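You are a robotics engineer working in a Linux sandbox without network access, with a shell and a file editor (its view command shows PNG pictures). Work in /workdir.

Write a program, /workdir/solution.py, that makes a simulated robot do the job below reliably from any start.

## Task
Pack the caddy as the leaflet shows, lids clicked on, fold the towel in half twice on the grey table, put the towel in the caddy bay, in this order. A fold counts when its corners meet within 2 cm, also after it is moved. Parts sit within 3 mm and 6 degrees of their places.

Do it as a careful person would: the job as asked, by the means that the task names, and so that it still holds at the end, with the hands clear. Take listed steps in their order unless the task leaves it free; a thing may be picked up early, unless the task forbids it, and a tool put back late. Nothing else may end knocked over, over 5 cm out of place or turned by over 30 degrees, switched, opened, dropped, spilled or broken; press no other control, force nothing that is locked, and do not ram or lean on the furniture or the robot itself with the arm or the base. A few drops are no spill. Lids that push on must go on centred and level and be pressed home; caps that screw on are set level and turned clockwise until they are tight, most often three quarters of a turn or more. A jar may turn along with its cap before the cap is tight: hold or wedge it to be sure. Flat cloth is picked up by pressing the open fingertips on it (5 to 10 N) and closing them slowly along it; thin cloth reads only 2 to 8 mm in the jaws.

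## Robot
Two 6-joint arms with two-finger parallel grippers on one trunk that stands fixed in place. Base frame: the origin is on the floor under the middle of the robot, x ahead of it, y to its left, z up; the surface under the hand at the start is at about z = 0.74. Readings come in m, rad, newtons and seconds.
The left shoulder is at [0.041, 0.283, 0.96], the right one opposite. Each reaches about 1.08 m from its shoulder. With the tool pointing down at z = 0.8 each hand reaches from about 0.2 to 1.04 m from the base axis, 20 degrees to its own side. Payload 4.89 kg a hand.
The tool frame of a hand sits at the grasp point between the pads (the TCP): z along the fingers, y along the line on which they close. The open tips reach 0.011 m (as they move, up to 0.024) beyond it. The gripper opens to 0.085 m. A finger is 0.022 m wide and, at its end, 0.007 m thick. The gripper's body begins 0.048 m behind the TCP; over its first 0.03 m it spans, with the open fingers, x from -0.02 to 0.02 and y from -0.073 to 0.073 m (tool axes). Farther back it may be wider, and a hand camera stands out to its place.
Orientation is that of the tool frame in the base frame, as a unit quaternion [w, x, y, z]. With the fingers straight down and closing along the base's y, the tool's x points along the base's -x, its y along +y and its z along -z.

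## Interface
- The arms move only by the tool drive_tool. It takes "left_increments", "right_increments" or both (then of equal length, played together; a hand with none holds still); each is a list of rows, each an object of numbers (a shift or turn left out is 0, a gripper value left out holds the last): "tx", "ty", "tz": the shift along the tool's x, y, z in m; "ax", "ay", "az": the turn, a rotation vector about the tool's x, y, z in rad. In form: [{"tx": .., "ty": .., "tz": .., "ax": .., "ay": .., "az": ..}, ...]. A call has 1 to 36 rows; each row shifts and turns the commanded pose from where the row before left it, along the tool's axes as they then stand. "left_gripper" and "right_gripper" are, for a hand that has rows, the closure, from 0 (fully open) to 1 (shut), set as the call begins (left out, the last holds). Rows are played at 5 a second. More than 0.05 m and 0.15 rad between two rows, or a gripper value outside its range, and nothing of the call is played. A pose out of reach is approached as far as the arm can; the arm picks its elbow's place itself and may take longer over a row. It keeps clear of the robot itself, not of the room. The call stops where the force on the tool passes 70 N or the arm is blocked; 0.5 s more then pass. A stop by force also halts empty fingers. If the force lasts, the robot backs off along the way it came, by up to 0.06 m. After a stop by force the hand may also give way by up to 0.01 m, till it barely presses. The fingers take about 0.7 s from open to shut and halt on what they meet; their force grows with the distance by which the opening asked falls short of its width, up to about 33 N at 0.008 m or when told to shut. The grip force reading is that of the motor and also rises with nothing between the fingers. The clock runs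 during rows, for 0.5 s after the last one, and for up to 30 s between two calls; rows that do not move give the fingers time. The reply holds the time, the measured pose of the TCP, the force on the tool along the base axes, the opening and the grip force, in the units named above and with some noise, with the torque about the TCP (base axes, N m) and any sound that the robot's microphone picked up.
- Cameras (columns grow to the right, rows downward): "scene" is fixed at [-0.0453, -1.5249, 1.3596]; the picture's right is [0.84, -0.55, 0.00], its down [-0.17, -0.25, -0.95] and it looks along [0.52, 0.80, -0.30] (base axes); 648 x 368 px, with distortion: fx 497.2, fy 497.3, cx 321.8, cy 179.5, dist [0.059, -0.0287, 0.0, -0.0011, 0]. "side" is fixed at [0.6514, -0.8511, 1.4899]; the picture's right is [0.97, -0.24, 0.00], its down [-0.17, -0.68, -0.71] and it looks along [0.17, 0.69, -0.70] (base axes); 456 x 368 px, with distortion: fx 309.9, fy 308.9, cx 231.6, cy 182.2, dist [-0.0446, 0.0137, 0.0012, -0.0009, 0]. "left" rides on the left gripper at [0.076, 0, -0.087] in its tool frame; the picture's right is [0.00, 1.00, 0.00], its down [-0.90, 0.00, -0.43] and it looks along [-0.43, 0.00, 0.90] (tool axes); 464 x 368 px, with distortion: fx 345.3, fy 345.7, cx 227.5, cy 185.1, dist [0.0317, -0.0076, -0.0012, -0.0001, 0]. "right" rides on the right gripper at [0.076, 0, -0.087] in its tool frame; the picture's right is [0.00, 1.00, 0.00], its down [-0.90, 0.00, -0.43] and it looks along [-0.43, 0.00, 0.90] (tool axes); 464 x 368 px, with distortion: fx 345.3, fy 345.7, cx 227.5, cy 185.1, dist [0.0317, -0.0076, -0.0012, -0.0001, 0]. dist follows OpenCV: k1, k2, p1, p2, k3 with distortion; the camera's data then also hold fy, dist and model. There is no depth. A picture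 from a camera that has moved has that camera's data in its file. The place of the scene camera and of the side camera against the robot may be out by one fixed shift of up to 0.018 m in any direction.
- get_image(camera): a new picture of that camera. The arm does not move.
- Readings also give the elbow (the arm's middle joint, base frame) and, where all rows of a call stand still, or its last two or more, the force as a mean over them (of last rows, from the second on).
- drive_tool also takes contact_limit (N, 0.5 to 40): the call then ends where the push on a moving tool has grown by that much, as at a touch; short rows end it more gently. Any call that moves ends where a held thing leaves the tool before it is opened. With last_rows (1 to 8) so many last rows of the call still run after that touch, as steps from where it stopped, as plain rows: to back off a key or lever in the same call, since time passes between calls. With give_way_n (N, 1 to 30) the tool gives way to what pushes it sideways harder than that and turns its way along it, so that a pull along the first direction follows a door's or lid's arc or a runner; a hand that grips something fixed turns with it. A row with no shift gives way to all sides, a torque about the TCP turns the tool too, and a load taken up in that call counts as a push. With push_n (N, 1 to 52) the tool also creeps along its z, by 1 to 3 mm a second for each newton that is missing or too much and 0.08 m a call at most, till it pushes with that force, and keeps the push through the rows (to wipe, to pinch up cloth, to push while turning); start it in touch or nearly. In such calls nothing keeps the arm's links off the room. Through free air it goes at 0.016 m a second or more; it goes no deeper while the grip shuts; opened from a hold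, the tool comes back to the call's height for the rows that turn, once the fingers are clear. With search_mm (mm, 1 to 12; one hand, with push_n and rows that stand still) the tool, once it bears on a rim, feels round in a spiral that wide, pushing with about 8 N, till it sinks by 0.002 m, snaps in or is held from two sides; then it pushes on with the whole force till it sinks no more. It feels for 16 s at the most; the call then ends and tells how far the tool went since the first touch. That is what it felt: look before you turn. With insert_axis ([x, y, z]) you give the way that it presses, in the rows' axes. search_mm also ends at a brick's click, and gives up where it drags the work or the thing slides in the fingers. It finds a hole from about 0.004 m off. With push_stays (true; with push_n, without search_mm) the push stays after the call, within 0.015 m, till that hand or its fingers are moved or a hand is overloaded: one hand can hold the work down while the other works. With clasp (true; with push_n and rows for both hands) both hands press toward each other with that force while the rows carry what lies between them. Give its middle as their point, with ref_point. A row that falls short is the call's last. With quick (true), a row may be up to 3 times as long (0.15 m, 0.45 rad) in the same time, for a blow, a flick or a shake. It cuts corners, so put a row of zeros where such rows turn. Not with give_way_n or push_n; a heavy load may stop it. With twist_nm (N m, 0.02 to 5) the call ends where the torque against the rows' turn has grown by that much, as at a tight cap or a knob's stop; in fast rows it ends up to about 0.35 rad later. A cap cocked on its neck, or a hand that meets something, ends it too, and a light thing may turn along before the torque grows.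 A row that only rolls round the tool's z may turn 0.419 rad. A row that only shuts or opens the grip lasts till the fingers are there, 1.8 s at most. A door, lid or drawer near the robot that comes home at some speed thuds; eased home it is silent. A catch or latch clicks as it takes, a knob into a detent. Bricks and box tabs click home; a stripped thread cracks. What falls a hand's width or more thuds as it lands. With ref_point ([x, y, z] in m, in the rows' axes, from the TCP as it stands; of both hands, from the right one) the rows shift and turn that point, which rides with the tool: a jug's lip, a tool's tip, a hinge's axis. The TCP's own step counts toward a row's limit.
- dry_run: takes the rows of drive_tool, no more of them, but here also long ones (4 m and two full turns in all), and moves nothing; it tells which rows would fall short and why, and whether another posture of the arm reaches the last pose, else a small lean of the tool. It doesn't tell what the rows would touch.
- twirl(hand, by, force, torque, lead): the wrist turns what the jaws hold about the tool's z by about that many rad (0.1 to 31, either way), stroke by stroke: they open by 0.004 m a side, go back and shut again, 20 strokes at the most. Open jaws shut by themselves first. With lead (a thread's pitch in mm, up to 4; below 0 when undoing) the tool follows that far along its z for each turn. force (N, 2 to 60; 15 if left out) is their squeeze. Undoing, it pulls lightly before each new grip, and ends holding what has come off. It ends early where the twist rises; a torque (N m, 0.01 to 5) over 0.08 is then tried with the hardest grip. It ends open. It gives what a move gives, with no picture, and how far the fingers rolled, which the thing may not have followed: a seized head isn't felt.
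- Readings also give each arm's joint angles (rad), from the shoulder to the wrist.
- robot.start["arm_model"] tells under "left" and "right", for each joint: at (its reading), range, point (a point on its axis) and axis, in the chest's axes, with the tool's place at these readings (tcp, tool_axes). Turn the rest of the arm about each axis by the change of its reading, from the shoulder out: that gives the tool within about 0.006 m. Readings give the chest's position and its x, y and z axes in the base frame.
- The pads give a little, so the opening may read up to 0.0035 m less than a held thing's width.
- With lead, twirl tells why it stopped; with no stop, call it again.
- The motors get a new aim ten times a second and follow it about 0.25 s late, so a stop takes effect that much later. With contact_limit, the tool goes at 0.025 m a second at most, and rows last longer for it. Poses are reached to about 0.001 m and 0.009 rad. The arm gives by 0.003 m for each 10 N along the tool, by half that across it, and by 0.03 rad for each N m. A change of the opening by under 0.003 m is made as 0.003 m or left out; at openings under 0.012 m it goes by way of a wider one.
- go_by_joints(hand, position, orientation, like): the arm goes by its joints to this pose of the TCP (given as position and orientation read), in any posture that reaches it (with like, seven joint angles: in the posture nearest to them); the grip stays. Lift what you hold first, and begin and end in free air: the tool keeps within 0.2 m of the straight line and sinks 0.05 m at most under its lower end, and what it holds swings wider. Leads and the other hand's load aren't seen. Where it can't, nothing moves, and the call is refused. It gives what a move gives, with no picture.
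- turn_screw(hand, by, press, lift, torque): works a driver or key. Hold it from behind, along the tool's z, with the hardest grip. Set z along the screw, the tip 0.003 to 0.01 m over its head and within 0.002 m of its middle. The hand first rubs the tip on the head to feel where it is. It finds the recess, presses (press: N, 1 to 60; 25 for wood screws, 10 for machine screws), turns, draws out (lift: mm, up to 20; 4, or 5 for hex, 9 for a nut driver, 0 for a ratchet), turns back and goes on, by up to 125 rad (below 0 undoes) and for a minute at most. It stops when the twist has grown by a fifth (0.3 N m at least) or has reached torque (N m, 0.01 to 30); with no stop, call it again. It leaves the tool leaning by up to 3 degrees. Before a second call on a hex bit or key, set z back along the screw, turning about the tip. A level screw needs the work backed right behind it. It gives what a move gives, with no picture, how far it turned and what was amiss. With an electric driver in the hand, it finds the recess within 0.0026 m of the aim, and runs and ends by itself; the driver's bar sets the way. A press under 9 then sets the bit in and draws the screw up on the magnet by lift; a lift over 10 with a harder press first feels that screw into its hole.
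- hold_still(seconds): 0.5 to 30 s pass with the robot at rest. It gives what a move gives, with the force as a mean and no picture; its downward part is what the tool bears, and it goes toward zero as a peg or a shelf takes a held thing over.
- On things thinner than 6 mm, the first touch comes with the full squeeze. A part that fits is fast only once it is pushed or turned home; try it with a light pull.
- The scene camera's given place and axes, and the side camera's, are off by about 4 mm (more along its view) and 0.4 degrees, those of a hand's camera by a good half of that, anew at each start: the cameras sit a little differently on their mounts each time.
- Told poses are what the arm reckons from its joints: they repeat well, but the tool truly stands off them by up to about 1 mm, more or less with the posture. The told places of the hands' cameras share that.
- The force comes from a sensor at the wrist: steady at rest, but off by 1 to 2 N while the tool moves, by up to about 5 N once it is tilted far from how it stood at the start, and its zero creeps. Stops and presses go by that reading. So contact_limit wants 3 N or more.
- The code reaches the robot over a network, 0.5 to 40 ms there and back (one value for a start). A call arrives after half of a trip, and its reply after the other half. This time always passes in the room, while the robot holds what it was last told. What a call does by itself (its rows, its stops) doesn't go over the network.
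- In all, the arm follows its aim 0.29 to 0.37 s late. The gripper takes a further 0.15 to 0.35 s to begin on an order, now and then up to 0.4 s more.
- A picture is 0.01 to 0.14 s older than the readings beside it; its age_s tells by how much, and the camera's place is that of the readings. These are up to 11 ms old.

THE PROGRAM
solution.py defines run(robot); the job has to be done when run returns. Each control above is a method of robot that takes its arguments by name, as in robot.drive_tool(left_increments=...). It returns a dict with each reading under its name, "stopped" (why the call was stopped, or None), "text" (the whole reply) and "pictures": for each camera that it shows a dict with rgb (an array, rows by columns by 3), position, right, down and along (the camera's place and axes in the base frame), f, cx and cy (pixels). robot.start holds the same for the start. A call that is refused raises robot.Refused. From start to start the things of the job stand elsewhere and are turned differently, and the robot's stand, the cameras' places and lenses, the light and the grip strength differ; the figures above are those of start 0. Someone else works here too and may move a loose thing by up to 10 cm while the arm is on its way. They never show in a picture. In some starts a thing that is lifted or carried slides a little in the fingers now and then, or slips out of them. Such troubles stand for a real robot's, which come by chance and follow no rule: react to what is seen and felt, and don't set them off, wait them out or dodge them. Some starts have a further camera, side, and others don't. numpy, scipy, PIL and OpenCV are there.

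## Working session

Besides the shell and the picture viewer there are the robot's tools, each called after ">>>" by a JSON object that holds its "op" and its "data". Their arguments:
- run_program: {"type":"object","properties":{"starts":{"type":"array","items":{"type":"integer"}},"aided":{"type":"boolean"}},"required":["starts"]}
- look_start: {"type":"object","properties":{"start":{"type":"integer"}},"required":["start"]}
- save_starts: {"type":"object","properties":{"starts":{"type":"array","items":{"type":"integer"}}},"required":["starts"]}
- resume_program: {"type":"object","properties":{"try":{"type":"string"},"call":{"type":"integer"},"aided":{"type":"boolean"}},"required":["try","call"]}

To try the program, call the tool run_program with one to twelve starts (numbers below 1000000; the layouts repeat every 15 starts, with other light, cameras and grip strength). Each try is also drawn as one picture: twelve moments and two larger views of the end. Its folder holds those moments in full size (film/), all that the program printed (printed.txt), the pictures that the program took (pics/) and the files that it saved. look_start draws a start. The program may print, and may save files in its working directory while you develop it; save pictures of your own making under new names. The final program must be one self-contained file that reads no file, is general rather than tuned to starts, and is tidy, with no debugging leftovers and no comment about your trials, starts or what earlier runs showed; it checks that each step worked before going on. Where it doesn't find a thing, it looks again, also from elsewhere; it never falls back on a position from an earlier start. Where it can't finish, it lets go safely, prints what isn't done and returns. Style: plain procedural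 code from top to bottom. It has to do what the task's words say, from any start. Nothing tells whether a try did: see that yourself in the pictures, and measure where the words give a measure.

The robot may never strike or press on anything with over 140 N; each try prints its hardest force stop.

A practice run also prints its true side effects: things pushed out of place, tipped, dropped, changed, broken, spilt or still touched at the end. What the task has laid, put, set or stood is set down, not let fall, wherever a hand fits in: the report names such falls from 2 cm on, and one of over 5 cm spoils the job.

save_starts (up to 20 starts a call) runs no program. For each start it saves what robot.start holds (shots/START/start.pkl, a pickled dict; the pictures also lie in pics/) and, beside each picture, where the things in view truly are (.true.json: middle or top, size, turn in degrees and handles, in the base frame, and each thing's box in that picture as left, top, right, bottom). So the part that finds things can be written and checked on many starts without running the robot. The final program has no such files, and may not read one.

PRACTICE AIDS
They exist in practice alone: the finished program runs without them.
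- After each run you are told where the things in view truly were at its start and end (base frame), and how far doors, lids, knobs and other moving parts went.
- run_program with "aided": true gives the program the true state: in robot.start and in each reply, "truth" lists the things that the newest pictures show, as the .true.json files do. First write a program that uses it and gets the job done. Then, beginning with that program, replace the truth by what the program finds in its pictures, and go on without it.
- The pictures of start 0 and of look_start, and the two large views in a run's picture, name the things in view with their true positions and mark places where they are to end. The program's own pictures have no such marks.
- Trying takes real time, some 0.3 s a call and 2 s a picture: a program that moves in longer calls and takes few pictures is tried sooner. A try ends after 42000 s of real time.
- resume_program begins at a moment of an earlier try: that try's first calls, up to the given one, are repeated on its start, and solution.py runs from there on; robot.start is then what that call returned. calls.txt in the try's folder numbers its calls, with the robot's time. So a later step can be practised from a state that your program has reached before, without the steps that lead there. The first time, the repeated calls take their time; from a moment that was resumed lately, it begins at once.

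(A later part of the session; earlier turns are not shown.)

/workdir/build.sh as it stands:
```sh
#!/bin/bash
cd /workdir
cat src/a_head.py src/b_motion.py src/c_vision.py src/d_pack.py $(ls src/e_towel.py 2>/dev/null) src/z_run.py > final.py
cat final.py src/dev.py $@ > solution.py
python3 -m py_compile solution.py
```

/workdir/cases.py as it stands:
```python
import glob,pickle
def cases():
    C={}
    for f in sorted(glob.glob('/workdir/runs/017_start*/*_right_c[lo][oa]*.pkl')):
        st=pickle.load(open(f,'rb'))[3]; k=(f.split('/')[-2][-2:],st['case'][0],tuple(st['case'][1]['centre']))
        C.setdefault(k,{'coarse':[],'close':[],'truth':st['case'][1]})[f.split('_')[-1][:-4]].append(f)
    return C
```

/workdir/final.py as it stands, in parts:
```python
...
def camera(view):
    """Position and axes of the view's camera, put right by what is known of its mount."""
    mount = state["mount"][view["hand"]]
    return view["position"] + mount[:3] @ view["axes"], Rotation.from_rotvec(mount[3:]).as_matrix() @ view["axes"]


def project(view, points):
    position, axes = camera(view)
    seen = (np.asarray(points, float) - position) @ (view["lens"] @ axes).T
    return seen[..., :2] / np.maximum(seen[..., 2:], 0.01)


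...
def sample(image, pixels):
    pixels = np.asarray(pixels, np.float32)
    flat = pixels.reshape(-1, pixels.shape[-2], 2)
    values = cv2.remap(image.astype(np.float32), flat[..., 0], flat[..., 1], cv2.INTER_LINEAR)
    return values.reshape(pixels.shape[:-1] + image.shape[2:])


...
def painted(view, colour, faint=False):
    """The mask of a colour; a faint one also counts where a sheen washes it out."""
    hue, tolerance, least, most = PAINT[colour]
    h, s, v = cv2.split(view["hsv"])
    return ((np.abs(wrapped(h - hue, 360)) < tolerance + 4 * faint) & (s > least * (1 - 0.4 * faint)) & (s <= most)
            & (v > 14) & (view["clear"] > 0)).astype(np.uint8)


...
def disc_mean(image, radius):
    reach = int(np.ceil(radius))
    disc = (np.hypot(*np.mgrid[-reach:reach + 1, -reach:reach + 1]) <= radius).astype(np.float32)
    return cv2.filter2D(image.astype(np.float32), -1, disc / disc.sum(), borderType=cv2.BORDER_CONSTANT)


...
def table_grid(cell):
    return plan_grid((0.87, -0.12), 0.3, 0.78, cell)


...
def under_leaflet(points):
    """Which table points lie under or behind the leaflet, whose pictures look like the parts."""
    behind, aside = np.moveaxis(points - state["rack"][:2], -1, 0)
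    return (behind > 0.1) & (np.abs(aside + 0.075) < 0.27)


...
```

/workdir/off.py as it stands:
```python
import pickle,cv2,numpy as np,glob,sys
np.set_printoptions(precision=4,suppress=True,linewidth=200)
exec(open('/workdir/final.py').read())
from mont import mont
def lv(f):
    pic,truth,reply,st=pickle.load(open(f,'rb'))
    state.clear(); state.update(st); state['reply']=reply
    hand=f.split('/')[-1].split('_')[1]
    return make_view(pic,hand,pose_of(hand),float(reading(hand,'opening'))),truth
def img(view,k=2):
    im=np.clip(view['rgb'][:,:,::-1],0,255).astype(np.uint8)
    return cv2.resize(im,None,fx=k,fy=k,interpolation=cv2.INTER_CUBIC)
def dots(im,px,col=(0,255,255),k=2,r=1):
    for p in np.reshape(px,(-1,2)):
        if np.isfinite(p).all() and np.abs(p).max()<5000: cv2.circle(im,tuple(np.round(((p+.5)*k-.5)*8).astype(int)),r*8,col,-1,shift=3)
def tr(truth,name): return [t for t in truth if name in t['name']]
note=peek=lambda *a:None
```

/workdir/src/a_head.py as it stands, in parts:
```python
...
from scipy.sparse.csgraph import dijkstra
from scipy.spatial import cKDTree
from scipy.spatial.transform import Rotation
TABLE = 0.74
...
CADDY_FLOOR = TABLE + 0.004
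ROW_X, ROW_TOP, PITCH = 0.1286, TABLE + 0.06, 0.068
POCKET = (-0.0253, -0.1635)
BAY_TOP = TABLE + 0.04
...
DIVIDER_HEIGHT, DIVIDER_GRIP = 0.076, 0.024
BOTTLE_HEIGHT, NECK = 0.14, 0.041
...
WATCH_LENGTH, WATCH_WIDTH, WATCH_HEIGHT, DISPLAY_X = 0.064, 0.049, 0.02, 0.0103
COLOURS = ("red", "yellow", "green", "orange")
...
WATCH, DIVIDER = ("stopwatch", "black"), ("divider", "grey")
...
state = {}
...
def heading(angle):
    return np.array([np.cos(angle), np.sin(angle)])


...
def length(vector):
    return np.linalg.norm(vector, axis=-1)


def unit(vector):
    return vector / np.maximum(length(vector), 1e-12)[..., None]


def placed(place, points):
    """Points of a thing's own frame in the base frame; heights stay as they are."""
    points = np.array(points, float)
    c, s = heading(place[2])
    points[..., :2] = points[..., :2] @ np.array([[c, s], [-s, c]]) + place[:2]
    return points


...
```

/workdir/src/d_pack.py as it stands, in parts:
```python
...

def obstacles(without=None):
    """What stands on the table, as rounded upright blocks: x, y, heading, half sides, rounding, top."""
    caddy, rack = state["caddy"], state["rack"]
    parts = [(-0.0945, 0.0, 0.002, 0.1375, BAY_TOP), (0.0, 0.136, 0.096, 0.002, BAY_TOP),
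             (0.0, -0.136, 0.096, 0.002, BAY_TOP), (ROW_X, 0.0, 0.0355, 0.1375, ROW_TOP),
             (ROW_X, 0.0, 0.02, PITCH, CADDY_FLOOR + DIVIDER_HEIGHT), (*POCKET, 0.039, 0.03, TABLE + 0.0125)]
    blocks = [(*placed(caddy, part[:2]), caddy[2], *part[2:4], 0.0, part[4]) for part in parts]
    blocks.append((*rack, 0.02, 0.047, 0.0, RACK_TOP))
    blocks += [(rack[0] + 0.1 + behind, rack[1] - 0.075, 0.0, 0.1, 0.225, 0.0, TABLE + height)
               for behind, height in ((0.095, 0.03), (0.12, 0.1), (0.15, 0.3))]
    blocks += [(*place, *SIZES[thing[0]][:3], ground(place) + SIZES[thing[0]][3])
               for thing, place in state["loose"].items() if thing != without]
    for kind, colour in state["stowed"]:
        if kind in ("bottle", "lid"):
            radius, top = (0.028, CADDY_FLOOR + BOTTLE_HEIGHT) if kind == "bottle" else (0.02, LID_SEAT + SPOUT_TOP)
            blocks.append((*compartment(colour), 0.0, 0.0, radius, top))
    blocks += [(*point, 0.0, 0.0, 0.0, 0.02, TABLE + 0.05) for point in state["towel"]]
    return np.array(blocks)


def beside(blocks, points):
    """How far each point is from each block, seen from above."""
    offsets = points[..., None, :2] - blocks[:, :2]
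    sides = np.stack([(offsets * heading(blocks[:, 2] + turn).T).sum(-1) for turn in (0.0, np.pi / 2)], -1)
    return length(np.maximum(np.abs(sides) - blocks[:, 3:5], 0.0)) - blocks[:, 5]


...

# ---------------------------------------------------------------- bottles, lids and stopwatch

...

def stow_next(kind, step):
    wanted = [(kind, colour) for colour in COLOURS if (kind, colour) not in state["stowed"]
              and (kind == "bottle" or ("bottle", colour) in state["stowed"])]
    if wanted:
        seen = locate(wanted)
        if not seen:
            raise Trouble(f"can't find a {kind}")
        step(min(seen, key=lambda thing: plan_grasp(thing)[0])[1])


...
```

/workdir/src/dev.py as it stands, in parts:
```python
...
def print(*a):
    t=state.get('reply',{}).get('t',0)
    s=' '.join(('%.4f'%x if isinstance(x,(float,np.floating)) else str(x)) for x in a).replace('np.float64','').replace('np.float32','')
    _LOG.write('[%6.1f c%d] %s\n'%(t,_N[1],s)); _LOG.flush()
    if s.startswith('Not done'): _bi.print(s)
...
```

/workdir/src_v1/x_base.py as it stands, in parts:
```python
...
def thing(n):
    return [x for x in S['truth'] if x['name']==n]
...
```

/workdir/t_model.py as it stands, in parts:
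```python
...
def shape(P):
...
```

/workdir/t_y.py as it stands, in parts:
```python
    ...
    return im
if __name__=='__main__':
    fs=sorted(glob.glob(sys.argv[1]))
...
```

View /workdir/v/a.png

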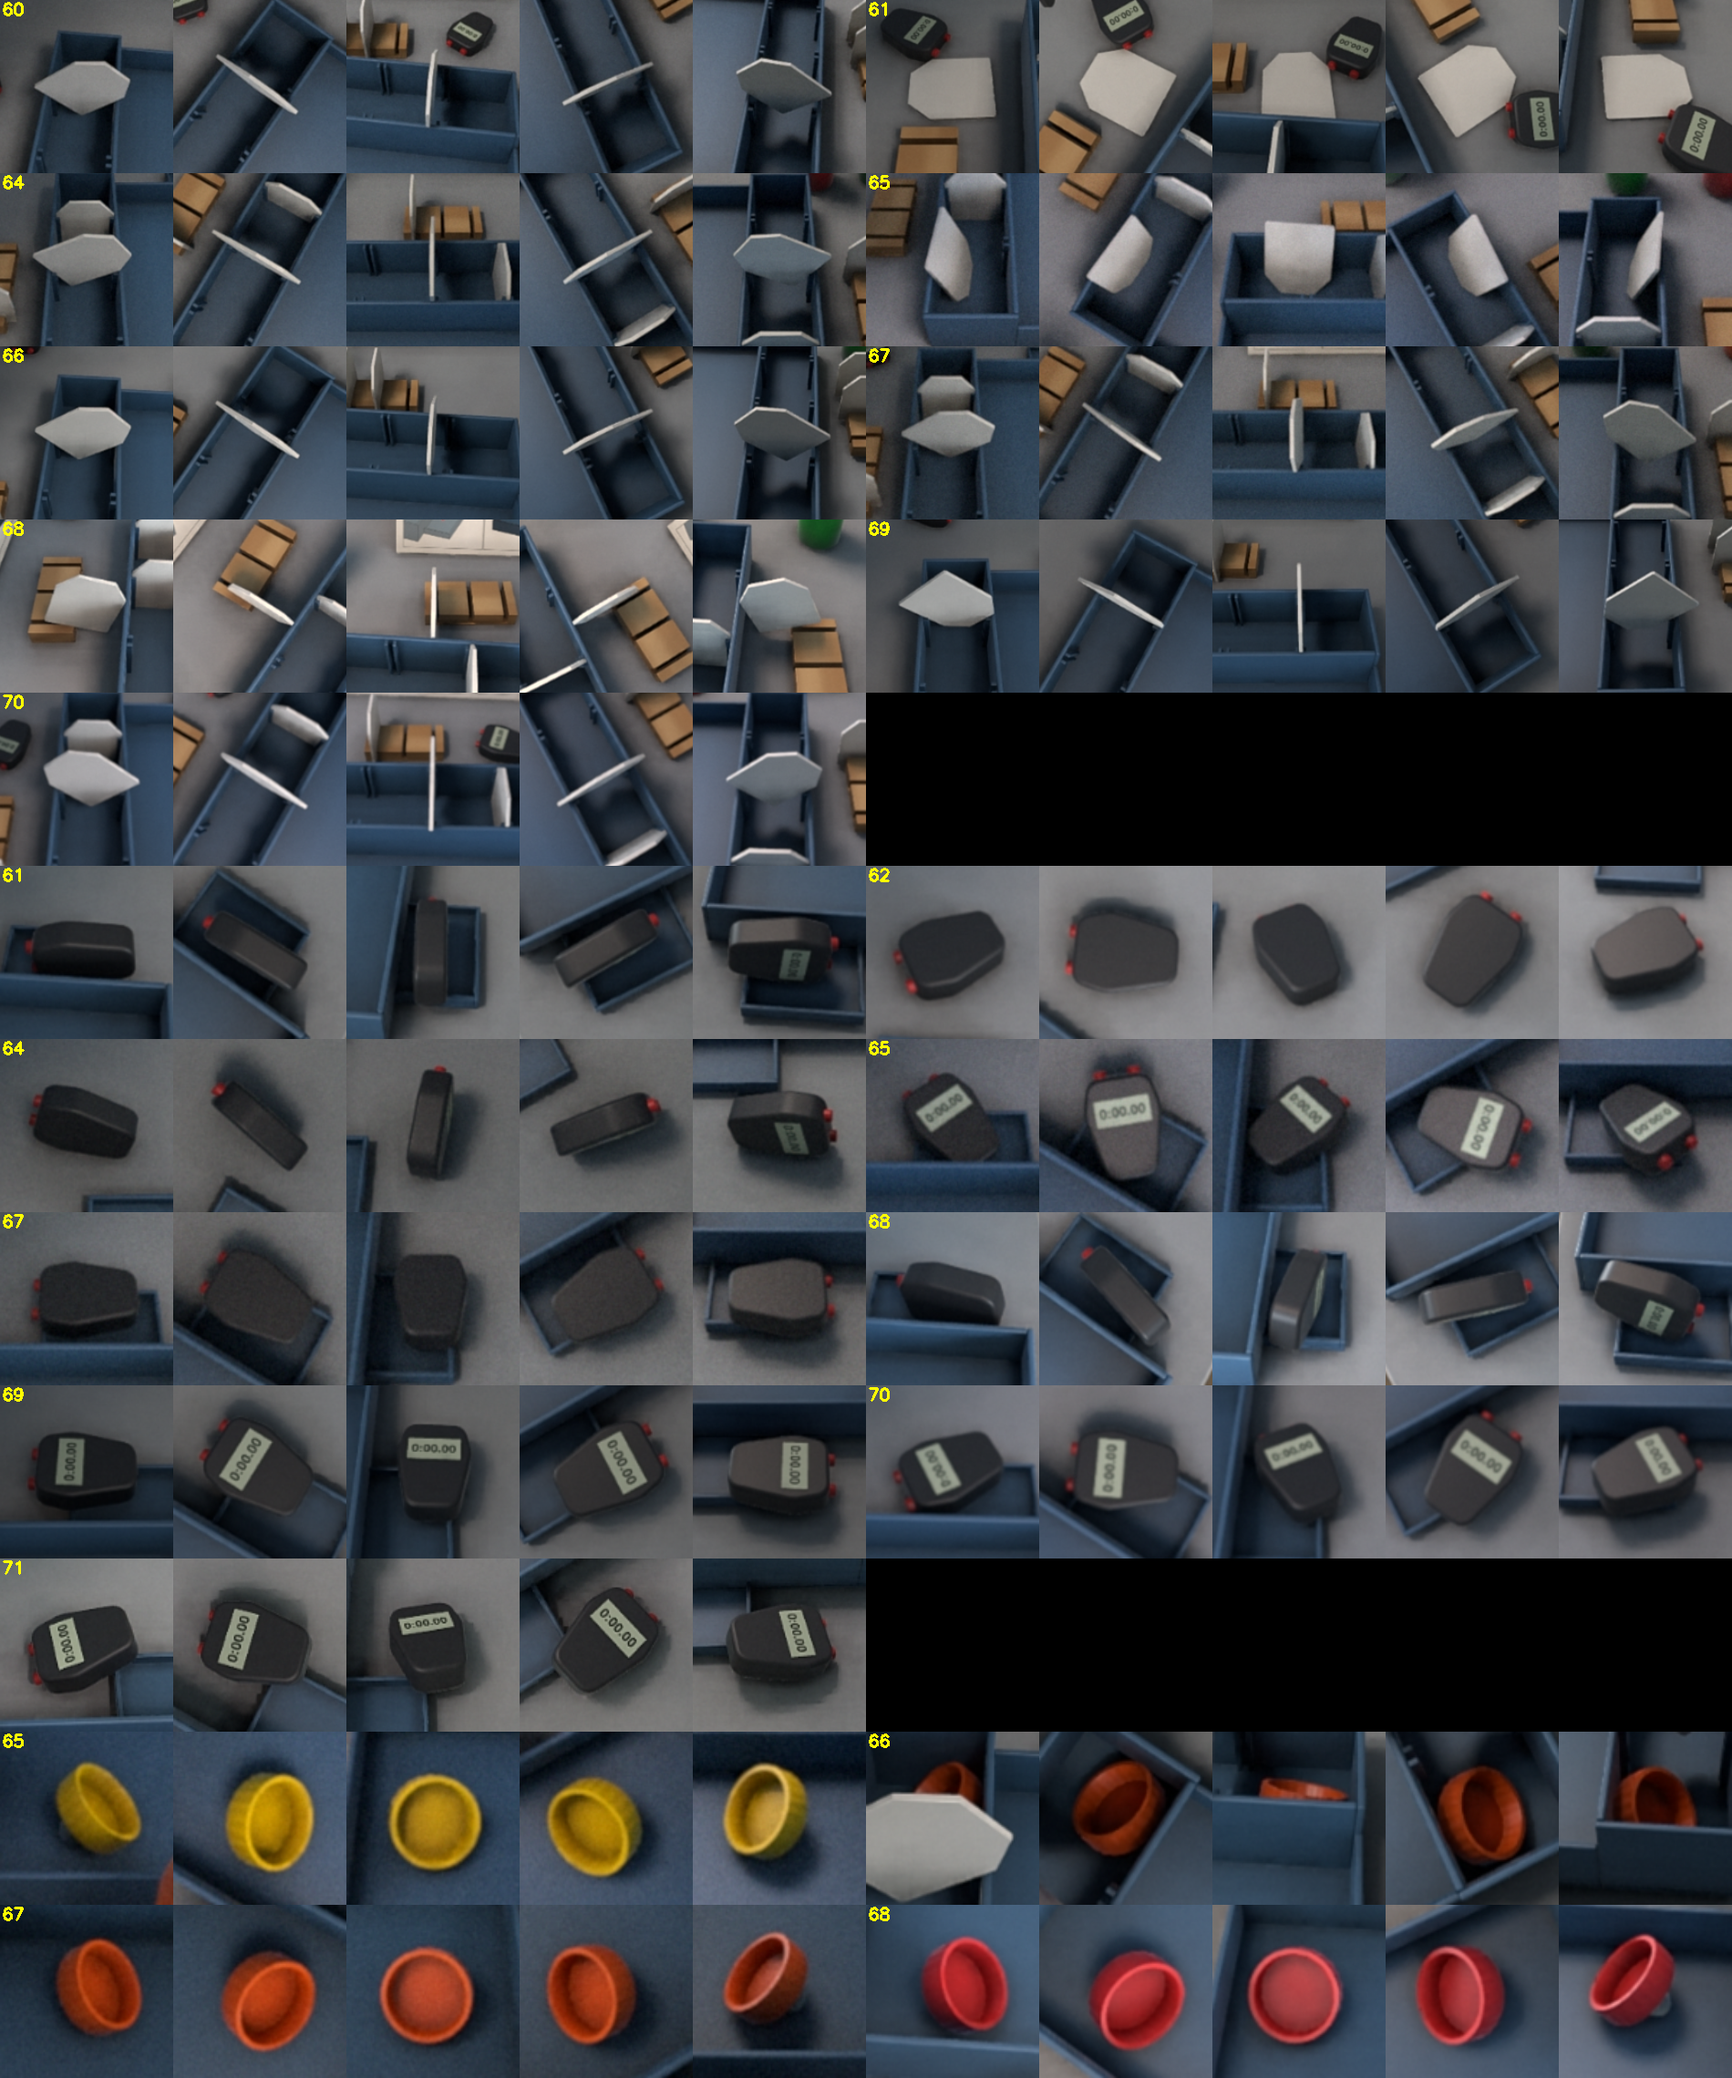

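```bash
cd /workdir && cat > src/d2_rescue.py <<'EOF'
# ---------------------------------------------------------------- finding what has fallen
# A lie is a 4 x 4 matrix that takes a thing's own frame, about its middle and with z up, to the base frame.

def lie_of(turns, middles):
    lies = np.zeros((*np.shape(middles)[:-1], 4, 4))
    lies[..., :3, :3], lies[..., :3, 3], lies[..., 3, 3] = turns, middles, 1.0
    return lies


def lying_points(lie, points):
    return points @ lie[:3, :3].T + lie[:3, 3]


def corners_of(kind):
    """The corners of a thing's convex hull in its own frame."""
    if kind == "divider":
        half = [(0.0315, -0.038), (0.0315, 0.018), (0.0157, 0.038)]
        return np.array([(side * x, y, z) for x, z in half for side in (-1, 1) for y in (-0.0015, 0.0015)])
    if kind == "stopwatch":
        half = [(0.032, 0.013), (0.027, 0.0205), (0.008, 0.0245), (-0.027, 0.0175), (-0.032, 0.011)]
        return np.array([(x, side * y, z) for x, y in half for side in (-1, 1) for z in (-0.009, 0.009)])
    profile = [(0.028, -0.068), (0.028, 0.042), (NECK / 2, 0.07)] if kind == "bottle" else [(0.0235, -0.008), (0.0235, 0.008)]
    return np.array([(*(radius * heading(k * np.pi / 8)), z) for radius, z in profile for k in range(16)])


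def ridges_of(kind):
    """Points along the edges of a thing's hull, each with the normals of the two faces that meet there."""
    hull, ridges = ConvexHull(corners_of(kind)), []
    spacing = np.ptp(hull.points, axis=0).max() / 6
    for face, (corners, neighbours) in enumerate(zip(hull.simplices, hull.neighbors)):
        for k, other in enumerate(neighbours):
            normals = hull.equations[[face, other], :3]
            if face < other and normals[0] @ normals[1] < 0.999:
                a, b = hull.points[np.delete(corners, k)]
                count = int(length(b - a) / spacing + 0.6)
                ridges += [(a + (b - a) * (step + 0.5) / count, *normals) for step in range(count)]
    return np.moveaxis(np.array(ridges), 1, 0)


def looks_like(view, thing):
    """The masks of what surely has a thing's colour, and of what may have it."""
    if thing[1] in COLOURS:
        return painted(view, thing[1]), painted(view, thing[1], True)
    _, saturation, value = cv2.split(view["hsv"])
    plain = (saturation < 0.25) & (view["clear"] > 0)
    light = value / np.percentile(value[plain], 60)
    if thing == DIVIDER:
        return plain & (light > 1.2), plain & (light > 0.45)
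    return plain & (light < 0.6), (light < 0.92) & (painted(view, "blue") == 0)


def outline_match(views, ridges, lies, blur):
    """For each lie, the share of the outline that has the thing's colour inside and another one outside."""
    points, *normals = ridges
    scores, counts = np.zeros((2, len(lies)))
    for view in views:
        eyes = ((camera(view)[0] - lies[:, :3, 3])[:, None] @ lies[:, :3, :3])[:, 0]
        first, second = (eyes @ normal.T - (points * normal).sum(1) for normal in normals)
        which, ridge = np.nonzero(first * second < 0)
        outward = unit(normals[0][ridge] * np.abs(second[which, ridge, None]) + normals[1][ridge] * np.abs(first[which, ridge, None]))
        sides = []
        for way in (-blur, blur):
            spots = np.einsum("nij,nj->ni", lies[which, :3, :3], points[ridge] + way * outward) + lies[which, :3, 3]
            columns, rows = np.clip(project(view, spots) + 0.5, 0, np.subtract(view["size"], 1)).astype(int).T
            sides.append(view["looks"][rows, columns])
        inner, outer = sides
        match = inner[:, 3] * np.maximum(np.tanh(length(inner[:, :3] - outer[:, :3]) / 0.3) * (1 - 0.3 * outer[:, 3]), 0.1)
        shown = inner[:, 4] * outer[:, 4]
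        scores += np.bincount(which, match * shown + 0.03 * (1 - shown), len(lies))
        counts += np.bincount(which, shown + 0.1 * (1 - shown), len(lies))
    return scores / counts


def likely_middles(views, thing, count, random):
    """Points over the table, drawn where the views agree on a thing's colour and nothing known stands."""
    grid = table_grid(0.008).reshape(-1, 2)
    blocks = obstacles(thing)
    tops = np.where(beside(blocks, grid) < 0.003, blocks[:, 6], TABLE).max(1)
    points = np.concatenate([np.c_[grid, np.full(len(grid), z)][(z > tops - 0.02) & (grid[:, 0] > state["edge"])]
                             for z in TABLE + np.arange(0.002, 0.18, 0.01)])
    points = points[~under_leaflet(points[:, :2])]
    votes, shown = np.zeros((2, len(points)))
    for view in views:
        columns, rows = np.clip(project(view, points), 0, np.subtract(view["size"], 1)).astype(int).T
        near = disc_mean(looks_like(view, thing)[0], 12)
        votes += (np.minimum(3 * near, 0.8 + 0.2 * near) * view["clear"])[rows, columns]
        shown += view["clear"][rows, columns]
    weights = (votes / (shown + 0.7)) ** 12 + 1e-30
    return random.choice(points, count, p=weights / weights.sum())


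def best_lie(views, thing):
    """Search for the lie whose outline fits the views best; gives it and how well it fits."""
    random, ridges = np.random.default_rng(0), ridges_of(thing[0])
    for view in views:
        colours = np.log(cv2.GaussianBlur(view["rgb"], (0, 0), 0.8) + 8)
        view["looks"] = np.dstack([colours, looks_like(view, thing)[1], view["clear"]]).astype(np.float32)
    known = [(*place[:2], CADDY_FLOOR + DIVIDER_HEIGHT / 2) for place in state["racked"] + filled_slots()]

    def scores_of(lies, blur):
        free = np.all(length(lies[:, None, :3, 3] - np.reshape(known, (-1, 3))) > 0.016, axis=1)
        free &= (lies[:, 2, :3] @ corners_of(thing[0]).T).min(1) + lies[:, 2, 3] > TABLE - 0.002 - blur
        return free * np.concatenate([outline_match(views, ridges, part, blur) for part in np.array_split(lies, len(lies) // 1000 + 1)])

    middles = likely_middles(views, thing, 30000, random)
    lies = lie_of(Rotation.from_quat(random.normal(size=(len(middles), 4))).as_matrix(), middles)
    scores = scores_of(lies, 0.007)
    for count, blur in ((400, 0.006), (150, 0.0045), (60, 0.003), (20, 0.002), (6, 0.0015), (3, 0.0012)):
        lies = lies[np.argsort(-scores)[:count]]
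        tries = max(10, 1200 // count)
        for _ in range(5):
            trials = np.repeat(lies, tries, 0)
            sizes = blur * (np.arange(len(trials)) % tries > 0)[:, None] * random.uniform(0.2, 1.0, (len(trials), 1))
            turns, shifts = random.normal(size=(2, len(trials), 3)) * sizes
            trials = lie_of(Rotation.from_rotvec(35 * turns).as_matrix() @ trials[:, :3, :3], trials[:, :3, 3] + shifts)
            table = scores_of(trials, blur).reshape(count, tries)
            lies, scores = trials[np.arange(count) * tries + table.argmax(1)], table.max(1)
    return right_side_up(views, thing, lies[np.argmax(scores)]), scores.max()


def right_side_up(views, thing, lie):
    """Tell the faces of a lid or the stopwatch apart by the spout or the display, which break its colour."""
    if thing[0] not in ("lid", "stopwatch"):
        return lie
    mark = [(0.0, 0.0, 0.011)] if thing[0] == "lid" else [(DISPLAY_X + x, y, 0.01) for x in (-0.006, 0.006) for y in (-0.01, 0.0, 0.01)]

    def signs(lie):
        facing = [view for view in views if unit(camera(view)[0] - lie[:3, 3]) @ lie[:3, 2] > 0.2]
        return sum(0.6 - sample(looks_like(view, thing)[1], project(view, lying_points(lie, np.array(mark)))).mean()
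                   for view in facing)

    return max(lie, lie @ np.diag([1.0, -1.0, -1.0, 1.0]), key=signs)
EOF
python3 - <<'EOF'
p='src/a_head.py'; s=open(p).read()
s=s.replace("from scipy.spatial import cKDTree","from scipy.spatial import ConvexHull, cKDTree")
open(p,'w').write(s)
p='build.sh'; s=open(p).read()
s=s.replace("src/d_pack.py $(ls src/e_towel.py 2>/dev/null)","src/d_pack.py src/d2_rescue.py src/d3_steps.py src/e_towel.py")
open(p,'w').write(s)
p='src/d_pack.py'; s=open(p).read()
a=s.index('def stow_next')
open('src/d3_steps.py','w').write('# ---------------------------------------------------------------- packing\n\n'+s[a:])
s=s[:a]
s=s.replace('''             (0.0, -0.136, 0.096, 0.002, BAY_TOP), (ROW_X, 0.0, 0.0355, 0.1375, ROW_TOP),
             (ROW_X, 0.0, 0.02, PITCH, CADDY_FLOOR + DIVIDER_HEIGHT), (*POCKET, 0.039, 0.03, TABLE + 0.0125)]
    blocks = [(*placed(caddy, part[:2]), caddy[2], *part[2:4], 0.0, part[4]) for part in parts]
''','''             (0.0, -0.136, 0.096, 0.002, BAY_TOP), (*POCKET, 0.039, 0.03, TABLE + 0.0125)]
    for side in (-1, 1):
        parts += [(ROW_X + side * 0.034, 0.0, 0.002, 0.1375, ROW_TOP), (ROW_X, side * 0.136, 0.0355, 0.002, ROW_TOP)]
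    blocks = [(*placed(caddy, part[:2]), caddy[2], *part[2:4], 0.0, part[4]) for part in parts]
    blocks += [(*place, 0.028, 0.0015, 0.0, CADDY_FLOOR + DIVIDER_HEIGHT) for place in state["racked"] + filled_slots()]
''')
s=s.replace('''def obstacles(without=None):''','''def slot(y):
    """The place of a divider in the caddy's row."""
    return np.array([*placed(state["caddy"], (ROW_X, y)), state["caddy"][2]])


def filled_slots():
    return [slot(y) for y in state["filled"]]


def obstacles(without=None):''')
open(p,'w').write(s)
EOF
./build.sh; cat > t_f.py <<'EOF'
exec(open('off.py').read())
import time
from cases import cases
def load(fs):
    V=[lv(f) for f in fs]; truth=V[-1][1]; state.setdefault('racked',[])
    T={tuple(t['centre']):t for _,tt in V for t in tt or []}.values()
    if state['case'][0]!=DIVIDER: state['racked']=[np.array([*t['centre'][:2],0]) for t in T if 'divider' in t['name'] and t['centre'][0]>.92 and t['tilt']<10]
    return [v for v,_ in V]
rows=[]
if __name__=='__main__':
  for k,c in cases().items():
    if k[1][0]!=sys.argv[1] or len(sys.argv)>2 and k[0] not in sys.argv[2].split(','): continue
    out=''
    for st in('coarse','close'):
        V=load(c[st]); t=time.time(); lie,sc=best_lie(V,k[1]); up=np.degrees(np.arccos(lie[2,2]))
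        cen=lie[:3,3]+(0.0085*lie[:3,2] if k[1][0]=='lid' else 0)
        out+=' | %s %.2f err %s tilt %d (%d) %ds'%(st,sc,np.round(1000*(cen-c['truth']['centre'])).astype(int),up,c['truth']['tilt'],time.time()-t)
    print(k[0],k[1][1],out,flush=True); pickle.dump(lie,open('v/lie_%s_%s.pkl'%(k[0],k[1][0]),'wb'))
    r=[]
    for v in V:
        p=project(v,c['truth']['centre']).round().astype(int); h={'divider':85,'bottle':120}.get(k[1][0],60); im=img(v,2)
        dots(im,project(v,lying_points(lie,corners_of(k[1][0]))),r=2)
        im=np.pad(im,((400,400),(400,400),(0,0)))[2*(p[1]-h)+400:2*(p[1]+h)+400,2*(p[0]-h)+400:2*(p[0]+h)+400]
        r.append(cv2.resize(im[::-1,::-1],(170,170),interpolation=cv2.INTER_AREA))
    rows.append(np.hstack(r)); cv2.putText(rows[-1],k[0],(2,16),0,.6,(0,255,255),2)
  if len(rows)%2: rows.append(rows[0]*0)
  cv2.imwrite('v/%s.png'%sys.argv[1],np.vstack([np.hstack(rows[i:i+2]) for i in range(0,len(rows),2)]))
EOF
export OMP_NUM_THREADS=1 OPENBLAS_NUM_THREADS=1; (python3 t_f.py divider > v/o1.txt 2>&1 &  python3 t_f.py stopwatch > v/o2.txt 2>&1; wait); cat v/o1.txt v/o2.txt
```

```text
Traceback (most recent call last):
  File "/workdir/t_f.py", line 15, in <module>
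    V=load(c[st]); t=time.time(); lie,sc=best_lie(V,k[1]); up=np.degrees(np.arccos(lie[2,2]))
  File "/workdir/t_f.py", line 6, in load
    T={tuple(t['centre']):t for _,tt in V for t in tt or []}.values()
             ~^^^^^^^^^^
KeyError: 'centre'
Traceback (most recent call last):
  File "/workdir/t_f.py", line 15, in <module>
    V=load(c[st]); t=time.time(); lie,sc=best_lie(V,k[1]); up=np.degrees(np.arccos(lie[2,2]))
  File "/workdir/t_f.py", line 6, in load
    T={tuple(t['centre']):t for _,tt in V for t in tt or []}.values()
             ~^^^^^^^^^^
KeyError: 'centre'
```

```bash
cd /workdir && wc -l src/*.py && cat build.sh && cat src/a_head.py src/b_motion.py
```

```text
   175 src/a_head.py
    95 src/b_motion.py
   472 src/c_vision.py
   132 src/d2_rescue.py
    60 src/d3_steps.py
   559 src/d_pack.py
    88 src/dev.py
   457 src/e_towel.py
    19 src/x1.py
    23 src/x2.py
    71 src/x3.py
    36 src/x4.py
    11 src/x5.py
    84 src/x6.py
    21 src/x7.py
    62 src/x_base.py
     9 src/z_run.py
  2374 total
#!/bin/bash
cd /workdir
cat src/a_head.py src/b_motion.py src/c_vision.py src/d_pack.py src/d2_rescue.py src/d3_steps.py src/e_towel.py src/z_run.py > final.py
cat final.py src/dev.py $@ > solution.py
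python3 -m py_compile solution.py
"""Pack the training caddy, fold the towel in half twice and lay it in the caddy's bay.

Lengths are in metres and angles in radians.
A place is (x, y, heading) on the table.
A pose of a hand is (x, y, z, lean x, lean y, yaw): the tool points down, is turned by the yaw
and is then swung by the lean, a level vector that points where the fingertips swing to.
"""
import cv2
import numpy as np
from scipy.ndimage import maximum_filter1d, minimum_filter1d, uniform_filter1d
from scipy.optimize import least_squares
from scipy.sparse import coo_matrix
from scipy.sparse.csgraph import dijkstra
from scipy.spatial import ConvexHull, cKDTree
from scipy.spatial.transform import Rotation

TABLE = 0.74
HANDS = ("left", "right")
SIDE = {"left": 1, "right": -1}
DEGREE = np.pi / 180

# The arms and grippers.
PAN_AXIS = {"left": np.array([0.06, 0.42, 0.96]), "right": np.array([0.06, -0.42, 0.96])}
INWARD = {"left": -0.134, "right": 0.134}
ARM, WRIST, TOOL = 0.817, 0.1, 0.242
FULL_OPENING = 0.085
POINTING_DOWN = np.diag([-1.0, 1.0, -1.0])

# The caddy, from the middle of its bay: x toward the bottle row, y to the left.
CADDY_FLOOR = TABLE + 0.004
ROW_X, ROW_TOP, PITCH = 0.1286, TABLE + 0.06, 0.068
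POCKET = (-0.0253, -0.1635)
BAY_TOP = TABLE + 0.04
RACK_TOP = TABLE + 0.022

# The parts.
DIVIDER_HEIGHT, DIVIDER_GRIP = 0.076, 0.024
BOTTLE_HEIGHT, NECK = 0.14, 0.041
LID_WIDTH, LID_HEIGHT, SPOUT_TOP = 0.047, 0.017, 0.034
LID_SEAT = CADDY_FLOOR + BOTTLE_HEIGHT - 0.012
WATCH_LENGTH, WATCH_WIDTH, WATCH_HEIGHT, DISPLAY_X = 0.064, 0.049, 0.02, 0.0103
COLOURS = ("red", "yellow", "green", "orange")
TOWEL_LENGTH, TOWEL_WIDTH, LAYER = 0.414, 0.274, 0.005
DIAGONAL = np.hypot(TOWEL_LENGTH, TOWEL_WIDTH)
WATCH, DIVIDER = ("stopwatch", "black"), ("divider", "grey")
BOTTLES, LIDS = ([(kind, colour) for colour in COLOURS] for kind in ("bottle", "lid"))

# The grip on the towel's faces where its hem overhangs the table.
LEVEL = 68 * DEGREE
OVERHANG, HEM_DEPTH, HEM_INSET, AJAR = 0.019, 0.026, 0.034, 0.028
BITE = 0.038

# The room that the parts take: half sides, rounding and height.
SIZES = {"bottle": (0.0, 0.0, 0.028, BOTTLE_HEIGHT), "lid": (0.0, 0.0, 0.024, SPOUT_TOP),
         "stopwatch": (0.014, 0.006, 0.018, WATCH_HEIGHT)}

# Hue (degrees), its tolerance, and the least and most saturation.
PAINT = {"red": (358, 8, 0.58, 1.0), "orange": (16, 9, 0.62, 1.0), "yellow": (45, 13, 0.6, 1.0),
         "green": (128, 30, 0.4, 1.0), "blue": (210, 22, 0.27, 1.0), "pink": (343, 20, 0.2, 0.8),
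         "brown": (31, 12, 0.35, 0.8)}

state = {}


class Trouble(Exception):
    """A step did not go as meant."""


# ---------------------------------------------------------------- geometry

def heading(angle):
    return np.array([np.cos(angle), np.sin(angle)])


def bearing(vector):
    return np.arctan2(vector[1], vector[0])


def wrapped(angle, period=2 * np.pi):
    return (angle + period / 2) % period - period / 2


def length(vector):
    return np.linalg.norm(vector, axis=-1)


def unit(vector):
    return vector / np.maximum(length(vector), 1e-12)[..., None]


def placed(place, points):
    """Points of a thing's own frame in the base frame; heights stay as they are."""
    points = np.array(points, float)
    c, s = heading(place[2])
    points[..., :2] = points[..., :2] @ np.array([[c, s], [-s, c]]) + place[:2]
    return points


def relative(place, points):
    """Table points of the base frame in a thing's own frame."""
    return placed((0.0, 0.0, -place[2]), np.asarray(points)[..., :2] - place[:2])


def pose_at(point, yaw=0.0, tilt=0.0):
    """The pose with the TCP at a point and the fingertips swung away from the hand's camera."""
    return np.array([*point, *(tilt * heading(yaw)), yaw], float)


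def swing(lean):
    return Rotation.from_rotvec(lean @ [[0.0, -1.0, 0.0], [1.0, 0.0, 0.0]]).as_matrix()


def tool_axes(pose):
    return swing(pose[..., 3:5]) @ Rotation.from_rotvec(pose[..., 5:] * [0.0, 0.0, 1.0]).as_matrix() @ POINTING_DOWN


def shifted(pose, shift):
    return pose + np.array([*shift, 0.0, 0.0, 0.0])


def raised(pose, by):
    return shifted(pose, (0.0, 0.0, by))


def at_height(pose, z):
    return raised(pose, z - pose[2])


def backed(pose, by):
    return shifted(pose, -by * tool_axes(pose)[:, 2])


def tip_reach(opening):
    """How far the fingertips stand beyond the TCP."""
    return np.sqrt(0.057 ** 2 - (opening / 2 - 0.005) ** 2) - 0.0325


def tips_at(point, yaw, tilt, opening):
    """The pose that has the middle between the fingertips at a point."""
    return backed(pose_at(point, yaw, tilt), tip_reach(opening))


def outward_yaw(hand, point):
    """The heading of the upright plane in which an arm reaches out to a point."""
    offset = point[:2] - PAN_AXIS[hand][:2]
    return bearing(offset) - np.arcsin(INWARD[hand] / length(offset))


def wrist_joints(hand, pose):
    """The middles of the three wrist joints, from the hand back to the forearm."""
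    along = tool_axes(pose)[:, 2]
    last = pose[:3] - TOOL * along
    across = np.array([*heading(outward_yaw(hand, last) + np.pi / 2), 0.0])
    middle = last - WRIST * unit(np.cross(along, across))
    return np.array([last, middle, middle - INWARD[hand] * across])


def spare_reach(hand, pose):
    """How much of the arm's length is left over at a pose; below zero it can't be reached."""
    last, middle, first = wrist_joints(hand, pose)
    if tool_axes(pose)[:, 0] @ unit(middle - last) < np.cos(165 * DEGREE):
        return -1.0
    return ARM - length(first - PAN_AXIS[hand])


def within_reach(hand, pose, spare=0.012):
    """The pose, drawn toward the shoulder as far as the arm needs it."""
    inward = -unit(pose[:2] - PAN_AXIS[hand][:2])
    for _ in range(150):
        if spare_reach(hand, pose) >= spare:
            break
        pose = shifted(pose, (*(0.003 * inward), 0.0))
    return pose


# ---------------------------------------------------------------- moving

def reading(hand, name):
    return np.array(state["reply"][f"{hand}_{name}"], float)


def pose_of(hand):
    w, x, y, z = reading(hand, "orientation")
    axes = Rotation.from_quat([x, y, z, w]).as_matrix()
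    lean = unit(axes[:2, 2]) * np.arctan2(length(axes[:2, 2]), -axes[2, 2])
    return np.array([*reading(hand, "position"), *lean, bearing(-(swing(lean).T @ axes)[:, 0])])


def tips_of(hand):
    return backed(pose_of(hand), -tip_reach(reading(hand, "opening")))[:3]


def row_between(first, second):
    axes = tool_axes(first)
    turn = Rotation.from_matrix(axes.T @ tool_axes(second)).as_rotvec()
    values = [*(axes.T @ (second[:3] - first[:3])), *turn]
    return {name: float(value) for name, value in zip(("tx", "ty", "tz", "ax", "ay", "az"), values)}


def drive(rows, openings, **options):
    """Play rows for one hand or both; True if they all ran."""
    for hand, opening in openings.items():
        options[hand + "_gripper"] = float(np.clip(1 - opening / FULL_OPENING, 0.0, 1.0))
    for first in range(0, len(next(iter(rows.values()))), 36):
        part = {hand + "_increments": rows[hand][first:first + 36] for hand in rows}
        state["reply"] = state["robot"].drive_tool(**part, **options)
        state["heard"] += " ".join(line for line in state["reply"]["text"].splitlines() if line.startswith("heard"))
        if state["held"] and "left the tool" in str(state["reply"]["stopped"]):
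            state["held"] = None
            raise Trouble("what the hand held slipped out of the fingers")
        if state["reply"]["stopped"]:
            return False
    return True


def follow(paths, step=0.045, rest=0, openings=None, **options):
    """Take each hand through its poses, in step with the other; True if nothing stopped them."""
    now = {hand: pose_of(hand) for hand in paths}
    rows = {hand: [] for hand in paths}
    for goals in zip(*paths.values()):
        changes = {hand: goal - now[hand] for hand, goal in zip(paths, goals)}
        count = 1
        for change in changes.values():
            turn = np.hypot(length(change[3:5]), change[5])
            count = max(count, int(np.ceil(max(length(change[:3]) / step, turn / 0.135))))
        for hand, change in changes.items():
            poses = [now[hand] + change * k / count for k in range(count + 1)]
            rows[hand] += [row_between(a, b) for a, b in zip(poses, poses[1:])]
            now[hand] = poses[-1]
    rows = {hand: rows[hand] + [{"tx": 0.0}] * rest for hand in rows}
    return drive(rows, openings or {}, **options)


def move_hands(paths, **options):
    """Go through free air and make sure that the hands got there."""
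    while not follow(paths, **options):
        if "left the tool" not in state["reply"]["stopped"]:
            raise Trouble("a move was stopped: " + state["reply"]["stopped"])
    for hand, path in paths.items():
        if length(pose_of(hand)[:3] - path[-1][:3]) > 0.02:
            raise Trouble(f"the {hand} hand fell short of its goal")


def move(hand, *poses, opening=None, **options):
    move_hands({hand: poses}, openings={} if opening is None else {hand: opening}, **options)


def settle(hand, pose):
    """Take out what is left between the hand and a pose close by."""
    for _ in range(3):
        if length(pose_of(hand)[:2] - pose[:2]) < 0.00025:
            break
        move(hand, pose, rest=1)


def feel(hand, pose, limit=5.0, step=0.004):
    """Go slowly toward a pose; True if the hand met something on the way."""
    return not follow({hand: [pose]}, step=step, contact_limit=limit)


def wait(hands, count, opening=None, **options):
    openings = {} if opening is None else {hand: opening for hand in hands}
    return drive({hand: [{"tx": 0.0}] * count for hand in hands}, openings, **options)


def set_jaws(hand, opening):
    wait([hand], 1, opening)
    return float(reading(hand, "opening"))
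```

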